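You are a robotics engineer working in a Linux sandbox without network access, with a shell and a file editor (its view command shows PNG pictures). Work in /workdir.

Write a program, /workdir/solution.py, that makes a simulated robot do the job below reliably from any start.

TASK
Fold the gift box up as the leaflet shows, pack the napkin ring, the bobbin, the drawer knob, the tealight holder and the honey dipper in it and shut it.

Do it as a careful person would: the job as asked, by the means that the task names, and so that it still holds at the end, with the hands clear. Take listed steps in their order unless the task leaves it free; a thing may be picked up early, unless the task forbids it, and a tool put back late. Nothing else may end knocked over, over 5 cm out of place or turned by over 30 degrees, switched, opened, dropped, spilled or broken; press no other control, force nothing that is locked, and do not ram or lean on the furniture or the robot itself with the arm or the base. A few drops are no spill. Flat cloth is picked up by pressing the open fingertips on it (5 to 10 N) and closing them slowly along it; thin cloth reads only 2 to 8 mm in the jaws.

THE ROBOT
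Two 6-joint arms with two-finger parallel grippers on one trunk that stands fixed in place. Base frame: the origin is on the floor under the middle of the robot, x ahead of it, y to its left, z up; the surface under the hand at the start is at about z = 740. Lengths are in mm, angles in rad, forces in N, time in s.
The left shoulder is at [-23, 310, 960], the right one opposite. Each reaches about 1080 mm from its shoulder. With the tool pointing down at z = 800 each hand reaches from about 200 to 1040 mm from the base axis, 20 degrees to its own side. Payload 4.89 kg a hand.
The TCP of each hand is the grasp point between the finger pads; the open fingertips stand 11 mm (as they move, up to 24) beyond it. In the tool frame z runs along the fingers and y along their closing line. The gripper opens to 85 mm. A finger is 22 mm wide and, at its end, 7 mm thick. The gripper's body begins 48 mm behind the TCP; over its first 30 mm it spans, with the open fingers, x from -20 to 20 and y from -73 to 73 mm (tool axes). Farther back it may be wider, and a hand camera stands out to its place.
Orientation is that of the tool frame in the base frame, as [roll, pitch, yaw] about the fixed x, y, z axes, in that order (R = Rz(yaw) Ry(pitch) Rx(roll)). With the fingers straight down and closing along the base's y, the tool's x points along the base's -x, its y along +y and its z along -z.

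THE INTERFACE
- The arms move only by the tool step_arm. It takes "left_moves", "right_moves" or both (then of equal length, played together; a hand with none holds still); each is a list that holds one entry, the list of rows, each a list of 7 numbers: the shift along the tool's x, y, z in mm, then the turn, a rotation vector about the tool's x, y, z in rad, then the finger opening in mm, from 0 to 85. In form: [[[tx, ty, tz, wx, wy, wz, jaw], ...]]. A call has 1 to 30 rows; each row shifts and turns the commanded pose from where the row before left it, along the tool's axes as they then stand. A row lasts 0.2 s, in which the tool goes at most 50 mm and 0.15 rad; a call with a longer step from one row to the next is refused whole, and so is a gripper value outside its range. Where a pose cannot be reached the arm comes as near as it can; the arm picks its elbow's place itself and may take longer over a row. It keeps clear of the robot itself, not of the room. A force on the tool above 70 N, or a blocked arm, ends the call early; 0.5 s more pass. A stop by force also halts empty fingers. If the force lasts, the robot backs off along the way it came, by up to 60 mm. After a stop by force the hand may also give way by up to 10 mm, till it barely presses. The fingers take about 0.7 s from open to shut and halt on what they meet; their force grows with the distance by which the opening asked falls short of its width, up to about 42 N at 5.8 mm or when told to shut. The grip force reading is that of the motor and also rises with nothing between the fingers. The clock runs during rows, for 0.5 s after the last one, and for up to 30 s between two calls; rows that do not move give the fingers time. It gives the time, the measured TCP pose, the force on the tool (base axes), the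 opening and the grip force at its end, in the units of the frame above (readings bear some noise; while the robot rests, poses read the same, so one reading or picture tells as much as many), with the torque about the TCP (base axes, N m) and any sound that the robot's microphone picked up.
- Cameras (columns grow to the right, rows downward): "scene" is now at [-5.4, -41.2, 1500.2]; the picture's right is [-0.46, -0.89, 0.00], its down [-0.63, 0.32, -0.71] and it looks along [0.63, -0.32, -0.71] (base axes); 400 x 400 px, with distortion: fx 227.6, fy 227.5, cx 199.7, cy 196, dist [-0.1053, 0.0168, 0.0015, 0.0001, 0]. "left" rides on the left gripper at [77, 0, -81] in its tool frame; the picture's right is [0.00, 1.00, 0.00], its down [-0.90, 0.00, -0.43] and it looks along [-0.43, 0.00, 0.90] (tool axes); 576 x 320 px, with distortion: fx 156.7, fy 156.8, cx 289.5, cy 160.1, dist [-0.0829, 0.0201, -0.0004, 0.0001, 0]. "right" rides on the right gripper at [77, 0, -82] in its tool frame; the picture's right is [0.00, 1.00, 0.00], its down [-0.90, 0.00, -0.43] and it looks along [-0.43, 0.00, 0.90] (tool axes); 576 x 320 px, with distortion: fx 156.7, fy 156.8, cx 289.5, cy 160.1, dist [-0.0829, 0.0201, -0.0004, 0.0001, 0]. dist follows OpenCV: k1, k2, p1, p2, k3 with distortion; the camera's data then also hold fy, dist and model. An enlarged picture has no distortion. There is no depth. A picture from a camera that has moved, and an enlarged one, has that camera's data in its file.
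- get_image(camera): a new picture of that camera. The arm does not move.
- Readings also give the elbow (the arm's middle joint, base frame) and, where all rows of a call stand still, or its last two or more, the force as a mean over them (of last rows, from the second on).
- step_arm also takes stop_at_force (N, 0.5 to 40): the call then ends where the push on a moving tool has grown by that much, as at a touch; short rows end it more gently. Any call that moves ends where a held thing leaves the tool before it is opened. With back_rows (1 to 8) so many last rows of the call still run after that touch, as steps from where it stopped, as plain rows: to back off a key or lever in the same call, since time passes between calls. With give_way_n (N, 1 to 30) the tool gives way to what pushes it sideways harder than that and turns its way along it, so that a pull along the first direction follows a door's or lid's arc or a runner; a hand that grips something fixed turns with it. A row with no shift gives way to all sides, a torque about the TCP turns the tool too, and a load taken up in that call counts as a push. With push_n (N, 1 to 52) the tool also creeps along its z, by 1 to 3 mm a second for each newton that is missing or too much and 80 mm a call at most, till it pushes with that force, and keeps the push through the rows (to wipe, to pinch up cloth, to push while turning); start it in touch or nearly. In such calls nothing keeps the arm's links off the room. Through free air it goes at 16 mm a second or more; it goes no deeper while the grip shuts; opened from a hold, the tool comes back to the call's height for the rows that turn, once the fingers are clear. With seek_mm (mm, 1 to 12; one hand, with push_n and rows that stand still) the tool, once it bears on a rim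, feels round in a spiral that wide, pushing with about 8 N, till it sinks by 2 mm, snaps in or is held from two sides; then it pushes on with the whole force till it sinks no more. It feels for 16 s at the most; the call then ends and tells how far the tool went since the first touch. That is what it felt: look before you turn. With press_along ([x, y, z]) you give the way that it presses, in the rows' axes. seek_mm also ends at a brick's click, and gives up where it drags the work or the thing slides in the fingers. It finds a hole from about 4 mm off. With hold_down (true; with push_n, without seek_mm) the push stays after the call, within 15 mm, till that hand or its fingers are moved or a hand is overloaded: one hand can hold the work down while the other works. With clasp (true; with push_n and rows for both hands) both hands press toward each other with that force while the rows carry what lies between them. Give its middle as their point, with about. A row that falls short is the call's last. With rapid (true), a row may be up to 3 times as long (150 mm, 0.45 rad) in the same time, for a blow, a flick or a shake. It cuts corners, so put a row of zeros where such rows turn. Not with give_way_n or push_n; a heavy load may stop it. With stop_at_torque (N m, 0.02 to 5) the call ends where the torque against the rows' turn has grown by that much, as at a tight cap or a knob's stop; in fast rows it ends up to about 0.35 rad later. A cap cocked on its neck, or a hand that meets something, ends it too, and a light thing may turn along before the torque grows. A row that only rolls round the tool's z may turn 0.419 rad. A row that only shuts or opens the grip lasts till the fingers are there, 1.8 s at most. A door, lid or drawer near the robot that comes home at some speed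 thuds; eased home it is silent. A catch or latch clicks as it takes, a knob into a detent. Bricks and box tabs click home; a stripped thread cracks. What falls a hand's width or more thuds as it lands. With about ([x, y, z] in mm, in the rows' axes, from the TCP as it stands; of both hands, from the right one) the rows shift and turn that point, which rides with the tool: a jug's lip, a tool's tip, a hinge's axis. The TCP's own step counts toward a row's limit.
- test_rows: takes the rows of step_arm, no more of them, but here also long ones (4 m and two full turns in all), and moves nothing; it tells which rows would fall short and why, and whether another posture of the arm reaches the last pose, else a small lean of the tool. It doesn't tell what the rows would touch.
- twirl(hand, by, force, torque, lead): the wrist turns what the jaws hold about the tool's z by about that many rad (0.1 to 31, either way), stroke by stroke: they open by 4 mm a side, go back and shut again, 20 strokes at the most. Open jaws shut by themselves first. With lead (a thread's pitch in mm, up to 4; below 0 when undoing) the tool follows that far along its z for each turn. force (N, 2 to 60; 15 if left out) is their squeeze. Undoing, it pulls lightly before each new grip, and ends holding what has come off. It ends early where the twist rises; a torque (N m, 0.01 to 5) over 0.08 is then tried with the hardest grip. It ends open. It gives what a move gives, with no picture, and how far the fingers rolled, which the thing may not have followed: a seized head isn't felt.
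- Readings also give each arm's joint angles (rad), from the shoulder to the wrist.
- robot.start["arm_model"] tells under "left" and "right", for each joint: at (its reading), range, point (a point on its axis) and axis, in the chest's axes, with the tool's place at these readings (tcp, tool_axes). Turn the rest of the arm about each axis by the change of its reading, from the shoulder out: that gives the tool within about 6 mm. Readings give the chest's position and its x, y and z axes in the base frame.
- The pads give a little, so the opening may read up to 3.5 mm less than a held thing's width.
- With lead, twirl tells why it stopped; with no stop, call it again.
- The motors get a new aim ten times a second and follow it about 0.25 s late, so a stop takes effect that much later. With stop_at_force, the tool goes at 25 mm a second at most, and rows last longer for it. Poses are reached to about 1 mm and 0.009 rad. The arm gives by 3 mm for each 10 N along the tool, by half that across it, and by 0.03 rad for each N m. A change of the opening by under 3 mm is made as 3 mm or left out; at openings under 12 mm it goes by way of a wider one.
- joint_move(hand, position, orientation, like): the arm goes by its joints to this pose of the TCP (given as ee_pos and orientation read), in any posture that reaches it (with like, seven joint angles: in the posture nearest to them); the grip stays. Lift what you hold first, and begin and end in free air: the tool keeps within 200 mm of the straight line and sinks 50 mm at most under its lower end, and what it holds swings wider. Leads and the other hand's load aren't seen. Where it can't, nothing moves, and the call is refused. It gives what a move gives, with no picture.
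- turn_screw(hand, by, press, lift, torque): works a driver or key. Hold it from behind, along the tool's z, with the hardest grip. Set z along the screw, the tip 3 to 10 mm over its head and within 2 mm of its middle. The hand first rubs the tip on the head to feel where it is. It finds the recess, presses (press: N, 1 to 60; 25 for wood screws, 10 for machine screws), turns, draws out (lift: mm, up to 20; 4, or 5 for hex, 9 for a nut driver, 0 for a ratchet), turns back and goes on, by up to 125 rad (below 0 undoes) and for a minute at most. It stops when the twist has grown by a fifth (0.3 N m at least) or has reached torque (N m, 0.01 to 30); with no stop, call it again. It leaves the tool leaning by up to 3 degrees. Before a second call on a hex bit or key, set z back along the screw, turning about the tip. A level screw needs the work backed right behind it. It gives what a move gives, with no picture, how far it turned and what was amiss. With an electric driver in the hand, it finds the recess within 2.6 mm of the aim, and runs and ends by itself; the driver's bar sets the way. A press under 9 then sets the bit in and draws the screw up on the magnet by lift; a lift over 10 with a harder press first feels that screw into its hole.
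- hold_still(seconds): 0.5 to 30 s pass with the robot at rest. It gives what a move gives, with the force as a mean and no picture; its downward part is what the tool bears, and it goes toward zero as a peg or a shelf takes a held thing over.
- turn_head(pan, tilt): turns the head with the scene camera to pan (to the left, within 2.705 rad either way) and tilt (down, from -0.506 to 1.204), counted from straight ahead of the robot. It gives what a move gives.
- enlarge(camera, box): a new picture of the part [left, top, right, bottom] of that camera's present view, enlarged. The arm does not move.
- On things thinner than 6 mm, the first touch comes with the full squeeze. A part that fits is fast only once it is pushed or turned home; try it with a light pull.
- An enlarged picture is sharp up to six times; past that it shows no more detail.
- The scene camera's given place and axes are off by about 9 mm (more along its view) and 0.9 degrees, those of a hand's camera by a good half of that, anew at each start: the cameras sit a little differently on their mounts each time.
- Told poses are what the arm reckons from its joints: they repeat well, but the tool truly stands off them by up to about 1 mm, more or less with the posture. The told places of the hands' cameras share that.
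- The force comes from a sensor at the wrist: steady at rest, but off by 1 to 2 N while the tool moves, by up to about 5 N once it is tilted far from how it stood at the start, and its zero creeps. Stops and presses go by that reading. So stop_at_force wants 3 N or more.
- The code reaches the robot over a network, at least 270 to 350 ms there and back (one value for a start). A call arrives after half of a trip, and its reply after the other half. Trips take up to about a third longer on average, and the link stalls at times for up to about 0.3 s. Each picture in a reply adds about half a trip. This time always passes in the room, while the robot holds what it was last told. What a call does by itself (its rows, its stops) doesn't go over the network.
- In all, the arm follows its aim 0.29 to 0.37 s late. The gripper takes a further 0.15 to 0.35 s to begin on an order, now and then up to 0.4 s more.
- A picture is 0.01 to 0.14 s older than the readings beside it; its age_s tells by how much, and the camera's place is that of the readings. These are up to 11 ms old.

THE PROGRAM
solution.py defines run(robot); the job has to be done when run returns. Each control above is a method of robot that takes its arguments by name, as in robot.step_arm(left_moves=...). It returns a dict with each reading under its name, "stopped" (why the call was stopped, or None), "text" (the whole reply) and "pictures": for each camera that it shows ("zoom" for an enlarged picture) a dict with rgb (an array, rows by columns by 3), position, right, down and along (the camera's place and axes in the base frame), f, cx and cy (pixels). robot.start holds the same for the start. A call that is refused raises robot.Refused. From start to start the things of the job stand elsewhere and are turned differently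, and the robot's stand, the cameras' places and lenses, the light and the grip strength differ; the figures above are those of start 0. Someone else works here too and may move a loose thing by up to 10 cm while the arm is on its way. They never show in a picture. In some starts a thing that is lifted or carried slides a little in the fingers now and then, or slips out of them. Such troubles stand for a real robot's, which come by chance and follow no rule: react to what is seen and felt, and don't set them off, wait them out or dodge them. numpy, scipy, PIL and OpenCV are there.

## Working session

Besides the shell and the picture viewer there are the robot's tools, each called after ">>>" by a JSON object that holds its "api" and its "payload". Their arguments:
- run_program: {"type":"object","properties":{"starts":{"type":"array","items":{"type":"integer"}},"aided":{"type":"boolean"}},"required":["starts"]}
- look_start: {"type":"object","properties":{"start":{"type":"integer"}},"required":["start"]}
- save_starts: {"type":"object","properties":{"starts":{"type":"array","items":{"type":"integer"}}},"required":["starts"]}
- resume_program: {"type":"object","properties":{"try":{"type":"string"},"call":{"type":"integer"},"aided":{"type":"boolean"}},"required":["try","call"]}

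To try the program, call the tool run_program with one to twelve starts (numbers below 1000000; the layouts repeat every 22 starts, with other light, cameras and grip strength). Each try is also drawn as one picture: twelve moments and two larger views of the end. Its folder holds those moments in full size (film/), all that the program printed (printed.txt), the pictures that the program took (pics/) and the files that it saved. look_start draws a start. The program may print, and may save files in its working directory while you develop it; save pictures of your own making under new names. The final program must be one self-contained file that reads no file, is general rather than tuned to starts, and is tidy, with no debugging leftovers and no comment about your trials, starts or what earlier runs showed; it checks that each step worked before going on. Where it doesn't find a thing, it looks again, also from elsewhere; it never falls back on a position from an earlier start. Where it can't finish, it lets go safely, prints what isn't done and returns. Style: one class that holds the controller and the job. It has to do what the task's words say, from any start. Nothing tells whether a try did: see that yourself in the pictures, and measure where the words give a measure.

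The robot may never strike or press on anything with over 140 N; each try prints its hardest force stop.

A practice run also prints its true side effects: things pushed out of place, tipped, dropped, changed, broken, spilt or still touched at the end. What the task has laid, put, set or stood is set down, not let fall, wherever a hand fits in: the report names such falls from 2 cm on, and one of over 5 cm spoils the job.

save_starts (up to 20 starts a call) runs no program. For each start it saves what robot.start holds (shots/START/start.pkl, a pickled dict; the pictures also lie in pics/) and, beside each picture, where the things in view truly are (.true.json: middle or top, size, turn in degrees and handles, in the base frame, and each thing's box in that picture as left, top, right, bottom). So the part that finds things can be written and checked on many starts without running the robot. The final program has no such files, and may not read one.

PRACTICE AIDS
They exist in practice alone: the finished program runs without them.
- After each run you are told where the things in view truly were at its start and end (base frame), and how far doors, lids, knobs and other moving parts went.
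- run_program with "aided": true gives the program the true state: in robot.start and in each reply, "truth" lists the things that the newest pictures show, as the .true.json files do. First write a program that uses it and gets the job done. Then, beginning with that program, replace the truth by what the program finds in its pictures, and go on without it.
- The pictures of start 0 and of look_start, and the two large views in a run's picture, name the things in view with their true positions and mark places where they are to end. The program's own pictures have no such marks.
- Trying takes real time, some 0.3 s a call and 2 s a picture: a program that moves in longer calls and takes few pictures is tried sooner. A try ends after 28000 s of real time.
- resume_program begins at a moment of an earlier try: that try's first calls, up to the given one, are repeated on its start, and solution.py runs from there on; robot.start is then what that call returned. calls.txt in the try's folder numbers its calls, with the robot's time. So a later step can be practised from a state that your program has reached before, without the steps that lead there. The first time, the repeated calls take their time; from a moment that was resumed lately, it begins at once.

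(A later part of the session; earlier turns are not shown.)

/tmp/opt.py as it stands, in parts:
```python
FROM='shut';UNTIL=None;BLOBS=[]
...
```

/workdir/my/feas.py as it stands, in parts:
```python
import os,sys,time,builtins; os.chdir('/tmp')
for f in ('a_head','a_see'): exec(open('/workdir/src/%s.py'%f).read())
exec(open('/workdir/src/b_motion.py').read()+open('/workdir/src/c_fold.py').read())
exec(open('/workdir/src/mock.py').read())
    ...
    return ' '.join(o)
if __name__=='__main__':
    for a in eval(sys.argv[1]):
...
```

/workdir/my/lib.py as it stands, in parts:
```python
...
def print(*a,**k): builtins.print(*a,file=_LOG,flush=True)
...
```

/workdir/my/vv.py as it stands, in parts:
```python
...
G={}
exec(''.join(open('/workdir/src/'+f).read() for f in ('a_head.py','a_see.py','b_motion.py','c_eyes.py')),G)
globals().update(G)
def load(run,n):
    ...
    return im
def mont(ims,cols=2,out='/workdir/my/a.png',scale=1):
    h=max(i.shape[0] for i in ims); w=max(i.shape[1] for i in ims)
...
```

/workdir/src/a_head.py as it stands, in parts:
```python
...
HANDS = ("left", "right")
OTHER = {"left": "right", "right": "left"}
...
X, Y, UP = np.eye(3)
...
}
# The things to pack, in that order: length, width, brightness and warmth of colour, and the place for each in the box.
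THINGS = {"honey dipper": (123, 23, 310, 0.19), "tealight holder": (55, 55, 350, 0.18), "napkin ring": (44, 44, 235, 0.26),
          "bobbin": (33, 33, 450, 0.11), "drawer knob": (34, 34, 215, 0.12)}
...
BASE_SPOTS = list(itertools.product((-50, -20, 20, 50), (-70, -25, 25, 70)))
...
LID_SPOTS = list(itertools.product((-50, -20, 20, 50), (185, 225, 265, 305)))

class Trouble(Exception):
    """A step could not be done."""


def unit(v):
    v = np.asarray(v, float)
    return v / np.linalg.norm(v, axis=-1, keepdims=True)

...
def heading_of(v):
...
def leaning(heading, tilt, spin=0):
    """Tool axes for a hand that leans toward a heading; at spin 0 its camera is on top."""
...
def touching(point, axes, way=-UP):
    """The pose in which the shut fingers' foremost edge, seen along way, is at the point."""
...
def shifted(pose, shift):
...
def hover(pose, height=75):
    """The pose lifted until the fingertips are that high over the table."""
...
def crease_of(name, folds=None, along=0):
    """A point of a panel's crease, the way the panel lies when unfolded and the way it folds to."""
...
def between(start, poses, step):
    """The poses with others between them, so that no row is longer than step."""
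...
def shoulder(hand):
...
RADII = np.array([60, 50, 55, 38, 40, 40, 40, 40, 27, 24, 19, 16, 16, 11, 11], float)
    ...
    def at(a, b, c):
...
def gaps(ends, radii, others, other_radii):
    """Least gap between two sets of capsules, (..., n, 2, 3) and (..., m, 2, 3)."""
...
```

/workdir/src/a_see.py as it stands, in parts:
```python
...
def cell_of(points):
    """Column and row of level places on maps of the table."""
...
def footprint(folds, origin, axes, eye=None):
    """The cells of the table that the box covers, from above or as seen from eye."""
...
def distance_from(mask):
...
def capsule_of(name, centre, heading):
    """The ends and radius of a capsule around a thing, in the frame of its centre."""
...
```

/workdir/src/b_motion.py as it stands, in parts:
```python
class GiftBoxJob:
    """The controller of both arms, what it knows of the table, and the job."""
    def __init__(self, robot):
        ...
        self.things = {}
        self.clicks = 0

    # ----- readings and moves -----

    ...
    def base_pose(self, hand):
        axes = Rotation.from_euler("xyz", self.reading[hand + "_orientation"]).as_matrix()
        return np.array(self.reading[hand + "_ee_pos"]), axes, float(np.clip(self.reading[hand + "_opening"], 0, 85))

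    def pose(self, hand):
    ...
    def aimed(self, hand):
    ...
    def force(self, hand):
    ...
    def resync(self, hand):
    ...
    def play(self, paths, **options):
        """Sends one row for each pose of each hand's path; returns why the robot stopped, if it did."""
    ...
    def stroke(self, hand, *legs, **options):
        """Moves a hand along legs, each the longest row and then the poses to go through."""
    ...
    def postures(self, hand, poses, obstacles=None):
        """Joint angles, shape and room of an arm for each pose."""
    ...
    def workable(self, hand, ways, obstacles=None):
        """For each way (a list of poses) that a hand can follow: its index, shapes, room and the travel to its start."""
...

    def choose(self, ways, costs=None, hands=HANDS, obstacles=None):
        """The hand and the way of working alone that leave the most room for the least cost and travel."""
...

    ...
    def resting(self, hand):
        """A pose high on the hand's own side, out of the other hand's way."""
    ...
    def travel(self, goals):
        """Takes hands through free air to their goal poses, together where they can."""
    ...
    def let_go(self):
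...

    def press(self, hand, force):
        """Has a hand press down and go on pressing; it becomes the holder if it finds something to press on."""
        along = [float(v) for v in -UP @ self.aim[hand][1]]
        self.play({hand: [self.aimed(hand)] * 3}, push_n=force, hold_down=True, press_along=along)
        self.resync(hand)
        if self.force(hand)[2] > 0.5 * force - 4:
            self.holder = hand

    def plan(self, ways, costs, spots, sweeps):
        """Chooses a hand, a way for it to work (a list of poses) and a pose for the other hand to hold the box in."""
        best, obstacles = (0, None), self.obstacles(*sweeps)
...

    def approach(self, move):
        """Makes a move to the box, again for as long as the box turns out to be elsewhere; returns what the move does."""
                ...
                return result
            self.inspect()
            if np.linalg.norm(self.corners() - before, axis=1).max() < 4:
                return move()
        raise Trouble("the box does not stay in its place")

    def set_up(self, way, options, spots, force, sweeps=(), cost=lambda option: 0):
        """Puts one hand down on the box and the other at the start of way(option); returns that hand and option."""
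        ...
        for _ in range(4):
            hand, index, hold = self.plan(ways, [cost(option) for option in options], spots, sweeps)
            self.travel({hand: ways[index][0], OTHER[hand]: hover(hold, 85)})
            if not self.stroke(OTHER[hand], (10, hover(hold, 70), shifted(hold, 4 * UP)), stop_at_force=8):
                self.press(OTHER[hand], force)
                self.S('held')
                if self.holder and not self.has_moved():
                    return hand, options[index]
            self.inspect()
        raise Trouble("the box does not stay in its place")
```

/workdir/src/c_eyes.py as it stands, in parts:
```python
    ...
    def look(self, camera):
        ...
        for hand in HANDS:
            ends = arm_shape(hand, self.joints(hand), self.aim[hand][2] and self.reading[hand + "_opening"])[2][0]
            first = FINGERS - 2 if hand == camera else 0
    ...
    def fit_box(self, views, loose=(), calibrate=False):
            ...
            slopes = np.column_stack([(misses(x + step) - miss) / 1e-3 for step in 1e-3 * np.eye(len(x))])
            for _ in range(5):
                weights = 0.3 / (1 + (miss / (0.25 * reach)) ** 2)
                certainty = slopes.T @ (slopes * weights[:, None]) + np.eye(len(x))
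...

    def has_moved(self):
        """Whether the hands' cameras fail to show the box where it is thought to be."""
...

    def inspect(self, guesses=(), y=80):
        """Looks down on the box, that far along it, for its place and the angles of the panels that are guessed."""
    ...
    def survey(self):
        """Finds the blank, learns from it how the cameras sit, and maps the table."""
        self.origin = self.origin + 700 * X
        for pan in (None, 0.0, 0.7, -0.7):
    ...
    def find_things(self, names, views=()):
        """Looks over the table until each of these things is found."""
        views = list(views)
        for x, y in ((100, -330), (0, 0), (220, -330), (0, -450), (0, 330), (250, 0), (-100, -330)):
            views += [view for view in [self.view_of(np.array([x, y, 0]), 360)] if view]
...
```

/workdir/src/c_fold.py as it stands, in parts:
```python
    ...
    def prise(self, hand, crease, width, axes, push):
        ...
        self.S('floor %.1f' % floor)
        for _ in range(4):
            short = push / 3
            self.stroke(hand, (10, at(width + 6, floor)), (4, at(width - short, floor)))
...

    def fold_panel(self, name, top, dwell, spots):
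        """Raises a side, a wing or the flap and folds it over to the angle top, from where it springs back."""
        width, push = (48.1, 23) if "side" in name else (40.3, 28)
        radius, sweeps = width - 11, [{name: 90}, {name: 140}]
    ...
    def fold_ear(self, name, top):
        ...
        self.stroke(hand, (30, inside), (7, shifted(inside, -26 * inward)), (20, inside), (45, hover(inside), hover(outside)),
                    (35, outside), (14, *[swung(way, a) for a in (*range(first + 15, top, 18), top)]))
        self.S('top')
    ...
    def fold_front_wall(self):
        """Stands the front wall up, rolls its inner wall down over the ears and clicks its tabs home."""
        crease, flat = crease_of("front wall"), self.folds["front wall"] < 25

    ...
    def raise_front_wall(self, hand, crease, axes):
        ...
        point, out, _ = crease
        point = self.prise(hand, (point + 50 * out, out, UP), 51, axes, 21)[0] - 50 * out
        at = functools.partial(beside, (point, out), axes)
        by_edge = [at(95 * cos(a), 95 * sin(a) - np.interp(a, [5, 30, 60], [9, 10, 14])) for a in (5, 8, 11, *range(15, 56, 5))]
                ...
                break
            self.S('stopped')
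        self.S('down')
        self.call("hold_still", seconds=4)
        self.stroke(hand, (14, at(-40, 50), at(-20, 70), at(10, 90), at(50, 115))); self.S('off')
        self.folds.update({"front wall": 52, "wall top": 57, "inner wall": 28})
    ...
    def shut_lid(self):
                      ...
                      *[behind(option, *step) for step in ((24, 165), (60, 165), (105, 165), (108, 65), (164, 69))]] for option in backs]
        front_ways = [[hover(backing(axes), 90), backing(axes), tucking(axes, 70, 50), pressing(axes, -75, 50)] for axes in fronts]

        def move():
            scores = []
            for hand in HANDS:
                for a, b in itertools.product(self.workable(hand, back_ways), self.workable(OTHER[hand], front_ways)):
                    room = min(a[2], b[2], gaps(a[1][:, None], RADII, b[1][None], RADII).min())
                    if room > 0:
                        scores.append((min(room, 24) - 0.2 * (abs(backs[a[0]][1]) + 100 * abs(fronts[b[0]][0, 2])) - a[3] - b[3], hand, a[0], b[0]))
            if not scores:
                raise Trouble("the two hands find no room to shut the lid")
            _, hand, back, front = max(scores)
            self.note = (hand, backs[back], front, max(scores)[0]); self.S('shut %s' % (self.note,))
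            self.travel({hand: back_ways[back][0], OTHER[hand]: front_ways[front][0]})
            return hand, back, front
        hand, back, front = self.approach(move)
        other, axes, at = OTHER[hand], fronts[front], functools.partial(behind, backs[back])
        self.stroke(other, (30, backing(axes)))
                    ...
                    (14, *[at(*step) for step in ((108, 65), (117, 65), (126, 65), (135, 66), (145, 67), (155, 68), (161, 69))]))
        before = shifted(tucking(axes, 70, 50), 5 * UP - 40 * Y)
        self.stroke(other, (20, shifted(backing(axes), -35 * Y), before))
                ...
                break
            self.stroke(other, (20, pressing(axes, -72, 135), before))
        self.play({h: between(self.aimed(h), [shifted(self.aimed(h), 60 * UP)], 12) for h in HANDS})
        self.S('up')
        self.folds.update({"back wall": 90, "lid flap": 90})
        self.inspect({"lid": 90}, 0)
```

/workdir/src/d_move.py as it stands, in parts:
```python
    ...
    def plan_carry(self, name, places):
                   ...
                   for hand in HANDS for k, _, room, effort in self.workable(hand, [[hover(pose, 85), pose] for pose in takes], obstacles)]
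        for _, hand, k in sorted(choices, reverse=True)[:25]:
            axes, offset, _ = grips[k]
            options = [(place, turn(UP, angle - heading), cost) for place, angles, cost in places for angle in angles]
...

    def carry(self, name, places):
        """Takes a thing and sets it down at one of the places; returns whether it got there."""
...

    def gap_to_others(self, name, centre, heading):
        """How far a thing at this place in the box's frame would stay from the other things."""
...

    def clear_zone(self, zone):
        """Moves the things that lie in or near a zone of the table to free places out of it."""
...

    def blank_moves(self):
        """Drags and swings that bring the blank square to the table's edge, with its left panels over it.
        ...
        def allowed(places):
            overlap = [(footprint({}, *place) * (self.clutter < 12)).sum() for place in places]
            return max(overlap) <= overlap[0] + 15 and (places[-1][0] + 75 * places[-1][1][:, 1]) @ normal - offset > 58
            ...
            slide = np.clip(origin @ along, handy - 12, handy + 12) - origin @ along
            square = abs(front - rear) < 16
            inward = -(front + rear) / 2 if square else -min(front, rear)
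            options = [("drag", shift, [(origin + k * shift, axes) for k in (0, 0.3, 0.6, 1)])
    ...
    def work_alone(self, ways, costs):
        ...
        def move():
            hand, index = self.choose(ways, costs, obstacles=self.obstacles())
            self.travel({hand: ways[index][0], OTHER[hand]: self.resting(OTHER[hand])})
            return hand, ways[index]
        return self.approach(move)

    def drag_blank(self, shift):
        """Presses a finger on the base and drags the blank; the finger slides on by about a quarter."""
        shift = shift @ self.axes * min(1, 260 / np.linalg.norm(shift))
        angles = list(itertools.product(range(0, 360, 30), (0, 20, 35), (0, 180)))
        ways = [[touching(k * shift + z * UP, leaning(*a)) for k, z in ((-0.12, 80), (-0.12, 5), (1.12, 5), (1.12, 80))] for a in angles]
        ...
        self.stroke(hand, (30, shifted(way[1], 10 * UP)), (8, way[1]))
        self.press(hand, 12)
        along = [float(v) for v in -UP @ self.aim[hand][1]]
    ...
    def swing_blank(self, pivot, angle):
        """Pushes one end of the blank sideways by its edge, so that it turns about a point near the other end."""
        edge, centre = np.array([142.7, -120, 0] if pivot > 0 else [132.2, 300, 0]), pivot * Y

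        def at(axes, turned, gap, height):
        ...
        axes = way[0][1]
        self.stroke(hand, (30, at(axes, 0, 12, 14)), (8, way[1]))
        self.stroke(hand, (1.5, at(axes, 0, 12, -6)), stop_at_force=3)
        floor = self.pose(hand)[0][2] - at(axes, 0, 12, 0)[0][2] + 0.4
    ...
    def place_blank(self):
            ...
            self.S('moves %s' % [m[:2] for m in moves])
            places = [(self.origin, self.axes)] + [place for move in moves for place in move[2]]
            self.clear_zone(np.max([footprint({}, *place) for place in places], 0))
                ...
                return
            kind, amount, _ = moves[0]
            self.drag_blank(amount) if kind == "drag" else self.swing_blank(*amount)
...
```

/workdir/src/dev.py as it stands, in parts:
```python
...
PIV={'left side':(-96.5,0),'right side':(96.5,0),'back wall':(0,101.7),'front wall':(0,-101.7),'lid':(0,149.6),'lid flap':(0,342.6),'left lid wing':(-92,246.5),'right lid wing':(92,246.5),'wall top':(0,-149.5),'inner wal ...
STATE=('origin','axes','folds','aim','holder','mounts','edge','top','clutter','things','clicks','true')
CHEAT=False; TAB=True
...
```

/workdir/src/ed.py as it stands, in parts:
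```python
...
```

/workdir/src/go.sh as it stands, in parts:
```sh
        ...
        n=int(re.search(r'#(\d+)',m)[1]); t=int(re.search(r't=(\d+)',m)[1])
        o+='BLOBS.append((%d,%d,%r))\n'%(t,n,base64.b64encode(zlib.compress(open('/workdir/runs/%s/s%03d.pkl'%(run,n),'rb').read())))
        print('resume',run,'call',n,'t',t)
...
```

```bash
cd /workdir/my; cat > t2.py <<'E'
import sys,pickle,numpy as np,cv2
G={}
exec(''.join(open('/workdir/src/'+f).read() for f in ('a_head.py','a_see.py','b_motion.py','c_eyes.py','c_fold.py','d_move.py')),G)
globals().update(G)
np.set_printoptions(precision=1,suppress=True,linewidth=200)
def state(run,n):
    s=GiftBoxJob.__new__(GiftBoxJob); s.__dict__.update(pickle.load(open('/workdir/runs/%s/s%03d.pkl'%(run,n),'rb')))
    s.top=np.unpackbits(s.top)[:s.clutter.size].reshape(s.clutter.shape)>0; s.clutter=s.clutter.astype('f4'); s.S=lambda *a:None
    s.reading={}
    for h in HANDS: s.reading.update({h+'_ee_pos':s.aim[h][0],h+'_orientation':Rotation.from_matrix(s.aim[h][1]).as_euler('xyz'),h+'_opening':85})
    return s
def chart(s,zone=None,out='/workdir/my/a.png'):
    im=np.dstack([s.top*90]*3).astype('u1'); im[s.clutter<0]=(0,0,120)
    if zone is not None: im[zone>0]=(60,110,60)
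    im[footprint(s.folds,s.origin,s.axes)>0]=(80,140,190); im=cv2.resize(im,None,fx=2,fy=2)
    for n,p in s.things.items():
        e,r=capsule_of(n,*p); a,b=np.round(2*cell_of(e)).astype(int).tolist(); cv2.line(im,a,b,(255,255,255),int(r)); cv2.putText(im,n[:3],a,0,.5,(0,255,255))
    cv2.imwrite(out,im[:,100:900])
if __name__=='__main__':
    s=state('068_start3',18); s.things=pickle.load(open('/workdir/runs/068_start3/v040.pkl','rb'))['things']
    moves=s.blank_moves(); places=[(s.origin,s.axes)]+[p for m in moves for p in m[2]]; zone=np.max([footprint({},*p) for p in places],0)
    chart(s,zone); print(s.things)
    def carry(name,places):
        P=places(); print(name,len(P),[(s.origin+s.axes@p[0])[:2] for p in P[::6]]); print(s.plan_carry(name,P))
    s.carry=carry; w=s.workable
    def wk(h,ways,o=None):
        r=w(h,ways,o); print(h,len(ways),len(r)); return r
    s.workable=wk; s.clear_zone(zone)
E
python3 t2.py 2>&1 | grep -v '^  ' | uniq -c | head -20
```

```text
      1 {'tealight holder': (array([1037.6,  280.4,  753.9]), 45.0), 'bobbin': (array([955.9, 326.8, 753.9]), 51.34019470214844), 'drawer knob': (array([951.8, 113.5, 753.9]), 135.0), 'napkin ring': (array([917. ,  33. , 753.9]), 90.0), 'honey dipper': (array([874.8, -27.8, 753.9]), np.float64(-8.901714324951193))}
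      1 bobbin 25 [array([1065.3,  350. ]), array([1116. ,  326.5]), array([1131.5,  306.9]), array([1139.5,  377.2]), array([1143.2,  252.3])]
      1 left 162 82
      1 right 162 0
     25 left 200 0
      1 Traceback (most recent call last):
      1 Trouble: no hand can take the bobbin to its place
```

View /workdir/my/a.png

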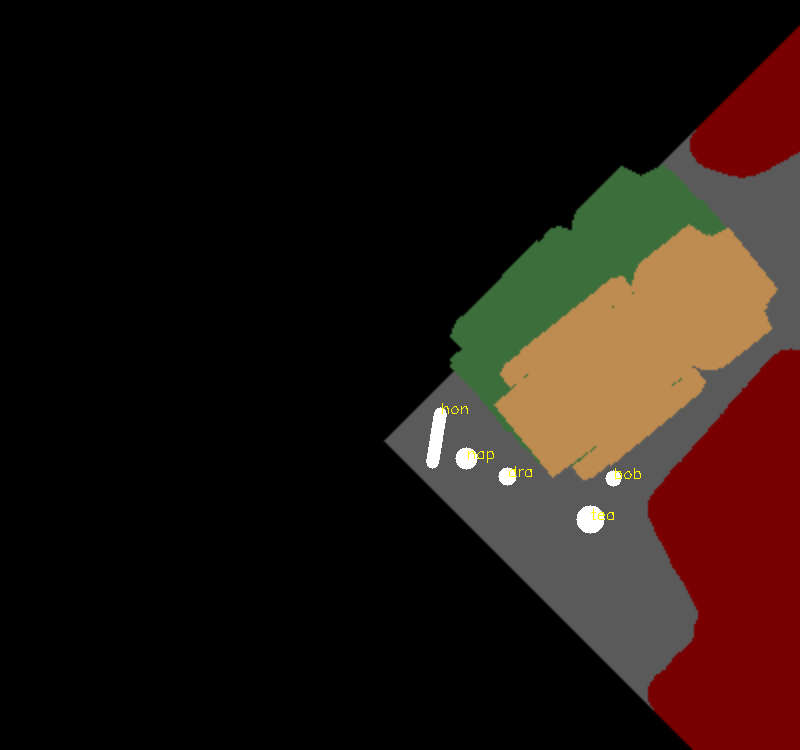

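```bash
cd /workdir/src; python3 - <<'E'
from ed import *
# --- head
sub('a_head.py',"# The things to pack, in that order",'''# The folds in their order: how far each is bent, for how many seconds, and the least angle at which it has to come to rest.
FOLDS = {"right side": (176, 10, 82), "left side": (176, 10, 82), "right front ear": (145, 0, 55), "left front ear": (145, 0, 55),
         "right back ear": (162, 0, 55), "left back ear": (162, 0, 55), "front wall": (140, 4, 82),
         "right lid wing": (180, 1, 90), "lid flap": (135, 0, 52), "left lid wing": (180, 1, 90), "back wall": (102, 3, 27)}
# The things to pack, in that order''')
sub('a_head.py','''class Trouble(Exception):
    """A step could not be done."""
''','''class Trouble(Exception):
    """A step could not be done."""


class Astray(Trouble):
    """The box does not seem to be where it was."""
''')
# --- motion
sub('b_motion.py',"        self.clicks = 0\n","        self.clicks = 0\n        self.settled, self.trusting = None, False\n")
between('b_motion.py',"    def approach(self","    def set_up","")
between('b_motion.py',"        for _ in range(4):\n            hand, index, hold",None,'''        hand, index, hold = self.plan(ways, [cost(option) for option in options], spots, sweeps)
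        self.travel({hand: ways[index][0], OTHER[hand]: hover(hold, 85)})
        self.lower(OTHER[hand], hover(hold, 70), shifted(hold, 5 * UP))
        self.press(OTHER[hand], force)
        self.S('held')
        self.check_place()
        return hand, options[index]
''')
sub('b_motion.py','''    def press(self, hand, force):
        """Has a hand press down and go on pressing; it becomes the holder if it finds something to press on."""
''','''    def lower(self, hand, *poses):
        """Takes a hand down gently through poses in which it should touch nothing."""
        if self.stroke(hand, (5, *poses), stop_at_force=8):
            raise Trouble("something is in a hand's way")

    def press(self, hand, force):
        """Has a hand press down and go on pressing."""
''')
sub('b_motion.py','''        if self.force(hand)[2] > 0.5 * force - 4:
            self.holder = hand
''','''        self.holder = hand
        if self.force(hand)[2] < 0.5 * force - 4:
            raise Trouble("the holding hand found nothing to press on")
''')
# --- eyes
between('c_eyes.py',"    def has_moved","    def inspect",'''    def shift_from(self, corners):
        return np.linalg.norm(self.corners() - corners, axis=1).max()

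    def check_place(self):
        """Makes sure that the hands' cameras show the box where it is thought to be."""
        place, before = (self.origin, self.axes), self.corners()
        there = self.trusting or self.fit_box([self.look(hand) for hand in HANDS]) and self.shift_from(before) < 8
        (self.origin, self.axes), self.trusting = place, False
        if not there:
            raise Astray("the box is not where it was")

''')
sub('c_eyes.py','''        views = list(views)
        for x, y in ((100, -330),''','''        views, last = list(views), [self.thing(name)[0][:2] for name in names if name in self.things]
        self.things = {name: place for name, place in self.things.items() if name not in names}
        for x, y in (*last, (100, -330),''')
# --- fold
sub('c_fold.py',"def fold_panel(self, name, top, dwell, spots):","def fold_panel(self, name, top, dwell):")
sub('c_fold.py','''width, push = (48.1, 23) if "side" in name else (40.3, 28)''','''width, push, spots = (48.1, 23, BASE_SPOTS) if "side" in name else (40.3, 28, LID_SPOTS)''')
sub('c_fold.py',"(35, outside), (14,","(12, outside), (14,")
sub('c_fold.py','''self.folds["front wall"] < 25''','''self.folds["wall top"] < 25''')
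sub('c_fold.py','''        point = self.prise(hand, (point + 50 * out, out, UP), 51, axes, 21)[0] - 50 * out
''','''        if self.folds["front wall"] < 20:
            point = self.prise(hand, (point + 50 * out, out, UP), 51, axes, 21)[0] - 50 * out
''')
sub('c_fold.py','''            self.S('stopped')
''','''            self.S('stopped')
        else:
            raise Trouble("the inner wall does not pass the ears")
''')
between('c_fold.py',"        def move():\n            scores","        other, axes, at = OTHER",'''        scores = []
        for hand in HANDS:
            for a, b in itertools.product(self.workable(hand, back_ways), self.workable(OTHER[hand], front_ways)):
                room = min(a[2], b[2], gaps(a[1][:, None], RADII, b[1][None], RADII).min())
                swing = abs(backs[a[0]][1]) + 100 * abs(fronts[b[0]][0, 2])
                scores += [(min(room, 24) - 0.2 * swing - a[3] - b[3], hand, a[0], b[0])] * int(room > 0)
        if not scores:
            raise Trouble("the two hands find no room to shut the lid")
        _, hand, back, front = max(scores)
        self.S('shut %s' % ((hand, backs[back], front, max(scores)[0]),))
        self.travel({hand: back_ways[back][0], OTHER[hand]: front_ways[front][0]})
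        self.check_place()
''')
sub('c_fold.py',"for axes in fronts]\n\n        scores","for axes in fronts]\n        scores")
sub('c_fold.py','''        before = shifted(tucking''','''        self.folds.update({"back wall": 84, "lid": 60})
        before = shifted(tucking''')
sub('c_fold.py','''            self.stroke(other, (20, pressing(axes, -72, 135), before))
''','''            self.stroke(other, (20, pressing(axes, -72, 135), before))
        else:
            raise Trouble("the flap does not go in behind the front wall")
''')
sub('c_fold.py','''        self.folds.update({"back wall": 90, "lid flap": 90})
        self.inspect({"lid": 90}, 0)''','''        self.folds.update({"back wall": 88, "lid flap": 86})
        self.inspect({"lid": 92}, 0)''')
# --- move
between('d_move.py',"        for _, hand, k in sorted(choices","            axes, offset, _ = grips[k]","        for _, hand, k in sorted(choices, reverse=True):\n")
between('d_move.py',"    def carry(self","    def gap_to_others",'''    def take_up(self, name, places):
        """Finds a thing from close by and lifts it; returns the plan for carrying it to one of the places."""
        for _ in range(5):
            hand, take, *plan = self.plan_carry(name, places())
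            boxed = self.is_inside(name)
            self.travel({hand: hover(take, 85), OTHER[hand]: self.resting(OTHER[hand])})
            moved = 0 if boxed else self.refind(name, [self.look(hand)])
            self.S('refind %s %.1f %s' % (name, moved, self.note))
            if moved == np.inf:
                self.find_things([name])
            if moved > 4:
                continue
            shut = (*take[:2], 0)
            self.stroke(hand, (25, hover(take, 60 if boxed else 40)))
            if not self.stroke(hand, (5, take), stop_at_force=6):
                self.stroke(hand, (5, shut, shut), (8, shifted(shut, 16 * UP)), (25, hover(shut, 85)))
                self.S('lifted')
                if self.is_holding(hand):
                    return hand, take, *plan
            self.let_go()
            self.find_things([name])
        raise Trouble(f"the {name} could not be taken up")

    def is_holding(self, hand):
        return self.aim[hand][2] == 0 and self.reading[hand + "_opening"] > 5

    def set_down(self, hand, pose):
        """Lowers what a hand holds until it stands, and lets go of it."""
        self.stroke(hand, (5, shifted((*pose[:2], 0), -4 * UP)), stop_at_force=3)
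        self.S('down')
        here = (*self.pose(hand)[:2], min(85, self.reading[hand + "_opening"] + 12))
        self.stroke(hand, (5, here, here, here), (10, shifted(here, 30 * UP)), (30, hover(here, 85)), (30, (*hover(here, 85)[:2], 85)))

    def carry(self, name, places):
        """Takes a thing to one of the places, and sees where it has come to lie."""
        self.let_go()
        hand, take, put, heading, place = self.take_up(name, places)
        del self.things[name]
        try:
            self.travel({hand: hover((*put[:2], 0), 85)})
        except Trouble:
            put = shifted(self.pose(hand), (take[0] - self.pose(hand)[0]) * UP)
            place = put[0] * [1, 1, 0] + 13 * UP
        held = self.is_holding(hand)
        if held:
            self.set_down(hand, put)
        self.things[name] = self.origin + self.axes @ place, heading + heading_of(self.axes[:, 0])
        if not held or self.refind(name, [self.peer() if self.is_inside(name) else self.look(hand)]) == np.inf:
            self.find_things([name])
        self.S('set %s %s' % (name, self.thing(name)[0] - place))

    def peer(self):
        """A close view down into the box, which also gives the box's place afresh."""
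        view = self.view_of(np.zeros(3), 235, wide=Y)
        if view is None or not self.fit_box([view]):
            self.inspect()
        return view or self.look("scene")

    def is_inside(self, name):
        return self.folds["front wall"] > 80 and np.abs(self.thing(name)[0][:2]).max() < 97

''')
between('d_move.py',"    def clear_zone","    def blank_moves",'''    def free_places(self, name, apart, near):
        """Places for a thing on the bare table, well apart from the box and the other things, the nearest to near first."""
        found, inland = [], distance_from(~self.top)
        for dx, dy in sorted(itertools.product(range(-400, 401, 25), repeat=2), key=np.linalg.norm):
            place = np.array([near[0] + dx, near[1] + dy, 13])
            angles = [a for a in self.thing(name)[1] + np.arange(0, 360, 45) if self.least_of(apart, name, place, a) > 52
                      and self.least_of(inland, name, place, a) > 25 and self.gap_to_others(name, place, a) > 30]
            reach = min(np.linalg.norm(self.origin + self.axes @ place - shoulder(hand)) for hand in HANDS)
            if angles and reach < 1040:
                found.append((place, angles, np.hypot(dx, dy) / 40 + max(0, reach - 880) / 20))
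            if len(found) == 30:
                break
        return found

    def clear_way(self, moves=()):
        """Takes the things away from where the box will lie after these moves, and from its way there."""
        shapes = [footprint(self.folds, *place) for move in moves for place in move[2][1:]] or [footprint(self.folds, self.origin, self.axes)]
        apart = np.minimum(distance_from(shapes[-1]), distance_from(np.max(shapes, 0)) + 20)
        for _ in range(10):
            gap, name = min([(self.least_of(apart, name, *self.thing(name)), name) for name in self.things if not self.is_inside(name)], default=(99, ""))
            if gap > 36:
                return
            self.carry(name, lambda: self.free_places(name, apart, self.thing(name)[0]))
        raise Trouble("the things could not be moved out of the way")

''')
sub('d_move.py',"(footprint({}, *place) * (self.clutter < 12))","(footprint(self.folds, *place) * (self.clutter < 12))")
sub('d_move.py',"            square = abs(front - rear) < 16\n","            square = abs(front - rear) < 16 or self.folds[\"back wall\"] > 10\n")
sub('d_move.py',"            inward = -(front + rear) / 2 if square","            inward = 88 + offset - origin @ normal if square")
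between('d_move.py',"        def move():\n            hand, index = self.choose","    def drag_blank",'''        hand, index = self.choose(ways, costs, obstacles=self.obstacles())
        self.travel({hand: ways[index][0], OTHER[hand]: self.resting(OTHER[hand])})
        self.check_place()
        return hand, ways[index]

''')
between('d_move.py',"        angles = list(itertools.product(range(0, 360, 30), (0, 20, 35)","        self.press(hand, 12)",'''        options = list(itertools.product((0, -60, 60), (0, -50, 50), range(0, 360, 30), (0, 20, 35), (0, 180)))
        starts = [touching(np.array([x, y, 8]) - 0.12 * unit(shift) * min(np.linalg.norm(shift), 100), leaning(*angles)) for x, y, *angles in options]
        shapes = self.postures("left", starts)[1]
        ways = [[hover(start, 80), start, shifted(start, 1.24 * shift), hover(shifted(start, 1.24 * shift), 80)] for start in starts]
        hand, way = self.work_alone(ways, [tilt / 6 + np.hypot(x, y) / 10 for x, y, _, tilt, _ in options])
        self.lower(hand, way[1])
''')
sub('d_move.py','''        shapes = self.postures("left", starts)[1]\n''','')
sub('d_move.py',"hand, index = self.choose(ways, costs, obstacles=self.obstacles())","hand, index = self.choose(ways, costs)")
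between('b_motion.py',"    def choose(self","        if not scores",'''    def choose(self, ways, costs):
        """The hand and the way of working alone that leave the most room for the least cost and travel."""
        scores, obstacles = [], self.obstacles()
        for hand in HANDS:
            clear = {index: room for index, _, room, _ in self.workable(hand, [way[:2] for way in ways], obstacles)}
            scores += [(min(room, clear[index], 24) - effort - costs[index], hand, index)
                       for index, _, room, effort in self.workable(hand, ways) if index in clear]
''')
sub('d_move.py','''        edge, centre = np.array([142.7, -120, 0] if pivot > 0 else [132.2, 300, 0]), pivot * Y
''','''        name, flat, raised = ("right side", (142.7, -120), (102, -75)) if pivot > 0 else ("right lid wing", (132.2, 300), (97, 300))
        edge, centre = np.array([*(flat if self.folds[name] < 8 else raised), 0]), pivot * Y
''')
sub('d_move.py',"        self.stroke(hand, (30, at(axes, 0, 12, 14)), (8, way[1]))\n","        self.lower(hand, way[1])\n")
between('d_move.py',"            places = [(self.origin, self.axes)]","            kind, amount","            self.clear_way(moves)\n            if not moves:\n                break\n")
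sub('d_move.py','''            self.inspect()

    def is_packed''','''            self.inspect()
        self.settled = self.corners()

    def is_packed''')
between('d_move.py',"        for _ in range(5):\n            if self.is_packed",None,'''        if name not in self.things:
            self.find_things([name])
        if not self.is_packed(name, *self.thing(name)):
            try:
                self.plan_carry(name, places())
            except Trouble:
                apart = distance_from(footprint(self.folds, self.origin, self.axes))
                self.carry(name, lambda: self.free_places(name, apart, (0, -190)))
            self.carry(name, places)
        return self.is_packed(name, *self.thing(name))
''')
open('e_job.py','w').write('''
    # ----- the job -----

    def find_all(self):
        self.survey()
        return True

    def fold(self, name):
        """Makes one of the folds, unless it is made; returns whether the panel stands as it should."""
        top, dwell, least = FOLDS[name]
        if self.folds[name] < least:
            if self.settled is None or self.shift_from(self.settled) > 25:
                self.place_blank()
            self.clear_way()
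            if name == "front wall":
                self.fold_front_wall()
            elif name == "back wall":
                self.raise_lid()
            elif "ear" in name:
                self.fold_ear(name, top)
            else:
                self.fold_panel(name, top, dwell)
        return self.folds[name] >= least

    def shut(self):
        """Shuts the box once all the things are seen in it; returns whether it is shut."""
        if self.folds["lid"] < 30:
            view = self.peer()
            for name in THINGS:
                if name not in self.things or self.refind(name, [view]) == np.inf:
                    self.find_things([name])
            if not all([self.pack(name) for name in THINGS]):
                return False
        if self.folds["back wall"] + self.folds["lid"] < 174:
            self.clear_way()
            self.shut_lid()
        return self.folds["back wall"] + self.folds["lid"] >= 174

    def release(self):
        """Opens the fingers that are on the card and lifts both hands off the box."""
        for hand in HANDS:
            self.resync(hand)
            if self.reading[hand + "_opening"] > 1.5:
                self.play({hand: [(*self.aimed(hand)[:2], min(85, self.reading[hand + "_opening"] + 45))] * 5})
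        self.let_go()

    def achieve(self, step, panel=None):
        """Repeats a step until it has worked; after trouble it lets go and looks at the box and the panel afresh."""
        trouble = None
        for tries in range(7):
            try:
                if trouble:
                    self.release()
                if trouble and self.edge:
                    before = self.corners()
                    self.inspect({panel: self.folds[panel]} if panel else {}, crease_of(panel)[0][1] if panel else 0)
                    self.trusting = isinstance(trouble, Astray) and self.shift_from(before) < 4
                    if tries in (2, 4) and not self.trusting:
                        self.place_blank()
                trouble = None
                if step():
                    return True
                self.S('NOT YET')
            except (Trouble, self.robot.Refused) as error:
                trouble = error
                print(f"Trying again: {error}.")
        return False

    def steps(self):
        """What has to be done, in its order: a description, the step, and the panel that it moves."""
        steps = [("find the blank and the things", self.find_all, None)]
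        steps += [(f"fold the {name}", functools.partial(self.fold, name), name) for name in FOLDS]
        steps += [(f"pack the {name}", functools.partial(self.pack, name), None) for name in THINGS]
        return steps + [("shut the lid", self.shut, "lid")]

    def run(self):
        steps = self.steps()
        while steps and self.achieve(*steps[0][1:]):
            steps.pop(0)
        try:
            self.release()
            self.travel({hand: self.resting(hand) for hand in HANDS})
        except (Trouble, self.robot.Refused) as error:
            print(f"The hands stay where they are: {error}.")
        print("Not done: " + "; ".join(step[0] for step in steps) if steps else "The box is folded, packed and shut.")
''')
open('x27.py','w').write('''def print(*a): log('PRINT',*a); builtins.print(*a)
def run(robot):
    extra='left_ee_pos' not in robot.start
    if extra: robot.start=robot.hold_still(seconds=0.5)
    s=Dev(robot)
    if FROM: _,n,blob=min(BLOBS,key=lambda b:abs(b[0]-robot.start['time_s'])); s.restore(blob); s.ncall=n+extra
    if FROM and s.settled is None: s.settled=s.corners()
    def marked(label,f):
        def g(): s.mark(label); return f()
        return g
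    all_=[(d.replace('fold the ','').replace('pack the ','').replace(' the lid','').replace('find the blank and the things','survey'),f,p) for d,f,p in s.steps()]
    L=[a[0] for a in all_]; alias={'front':'front wall'}
    part=[(l,marked(l,f),p) for l,f,p in all_[L.index(alias.get(FROM,FROM)) if FROM else 0:L.index(alias.get(UNTIL,UNTIL))+1 if UNTIL else None]]
    s.steps=lambda: list(part)
    try:
        s.run(); s.mark('end'); s.call('get_image',camera='scene'); s.shown={}; s.S('final')
    except BaseException: log(traceback.format_exc())
''')
sub('dev.py',"'things','clicks','true')","'things','clicks','true','settled')")
E
sed -n '/def blank_moves/,/def work_alone/p' d_move.py | sed -n 8,22p; ./go.sh x27.py
```

```text
        handy = -135 - 140 * normal[1]
        origin, axes, moves = self.origin, self.axes, []

        def allowed(places):
            overlap = [(footprint(self.folds, *place) * (self.clutter < 12)).sum() for place in places]
            return max(overlap) <= overlap[0] + 15 and (places[-1][0] + 75 * places[-1][1][:, 1]) @ normal - offset > 58
        for _ in range(8):
            front, rear = ((origin + y * axes[:, 1]) @ normal - offset - 88 for y in (-100, 286))
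            slide = np.clip(origin @ along, handy - 12, handy + 12) - origin @ along
            square = abs(front - rear) < 16 or self.folds["back wall"] > 10
            inward = 88 + offset - origin @ normal if square else -min(front, rear)
            options = [("drag", shift, [(origin + k * shift, axes) for k in (0, 0.3, 0.6, 1)])
                       for shift in (inward * normal + slide * along, inward * normal, slide * along, inward * normal / 2)
                       if abs(shift @ normal) > (7 if square else 20) or abs(shift @ along) > 15]
            if not square:
```

```bash
cd /workdir/src; python3 - <<'E'
from ed import *
sub('c_eyes.py',"self.origin = self.origin + 700 * X","self.origin = 700 * X + 740 * UP")
sub('d_move.py','''        self.stroke(hand, (5, shifted((*pose[:2], 0), -4 * UP)), stop_at_force=3)
''','''        if not self.stroke(hand, (5, shifted((*pose[:2], 0), 14 * UP)), stop_at_force=7):
            self.stroke(hand, (3, shifted((*pose[:2], 0), -4 * UP)), stop_at_force=3)
''')
E
./go.sh x27.py; python3 -m pyflakes ../solution.py 2>&1 | head; cat > ../my/sum.sh <<'E'
#!/bin/bash
# sum.sh runprefix: digest of each try
for d in /workdir/runs/$1*; do echo "## $(basename $d)"; grep -E '^== |PRINT|WRONG|NOT YET|Traceback|Error|passed its|heard|^final|^stopped|FAILED|left the tool' $d/log.txt | sed -E 's/stops so far: [0-9]+, the hardest at [0-9]+ N//; s/ \(the readings are from.*//; s/; the commanded.*//; s/  +/ /g; s/^== ([a-z ]+) #([0-9]+) t=.*/=\1#\2/' | python3 -c "
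import sys
last=None
for l in sys.stdin:
    l=l.rstrip()
    if l.startswith('='): last=l; continue
    if 'click, click' in l or 'fit [' in l and 'FAILED' in l and '$F'=='' : continue
    print((last or '   ')+' '+l[:${W:-170}]); last=None
"; done
E
chmod +x ../my/sum.sh
```

```text
python3.13: No module named pyflakes
```

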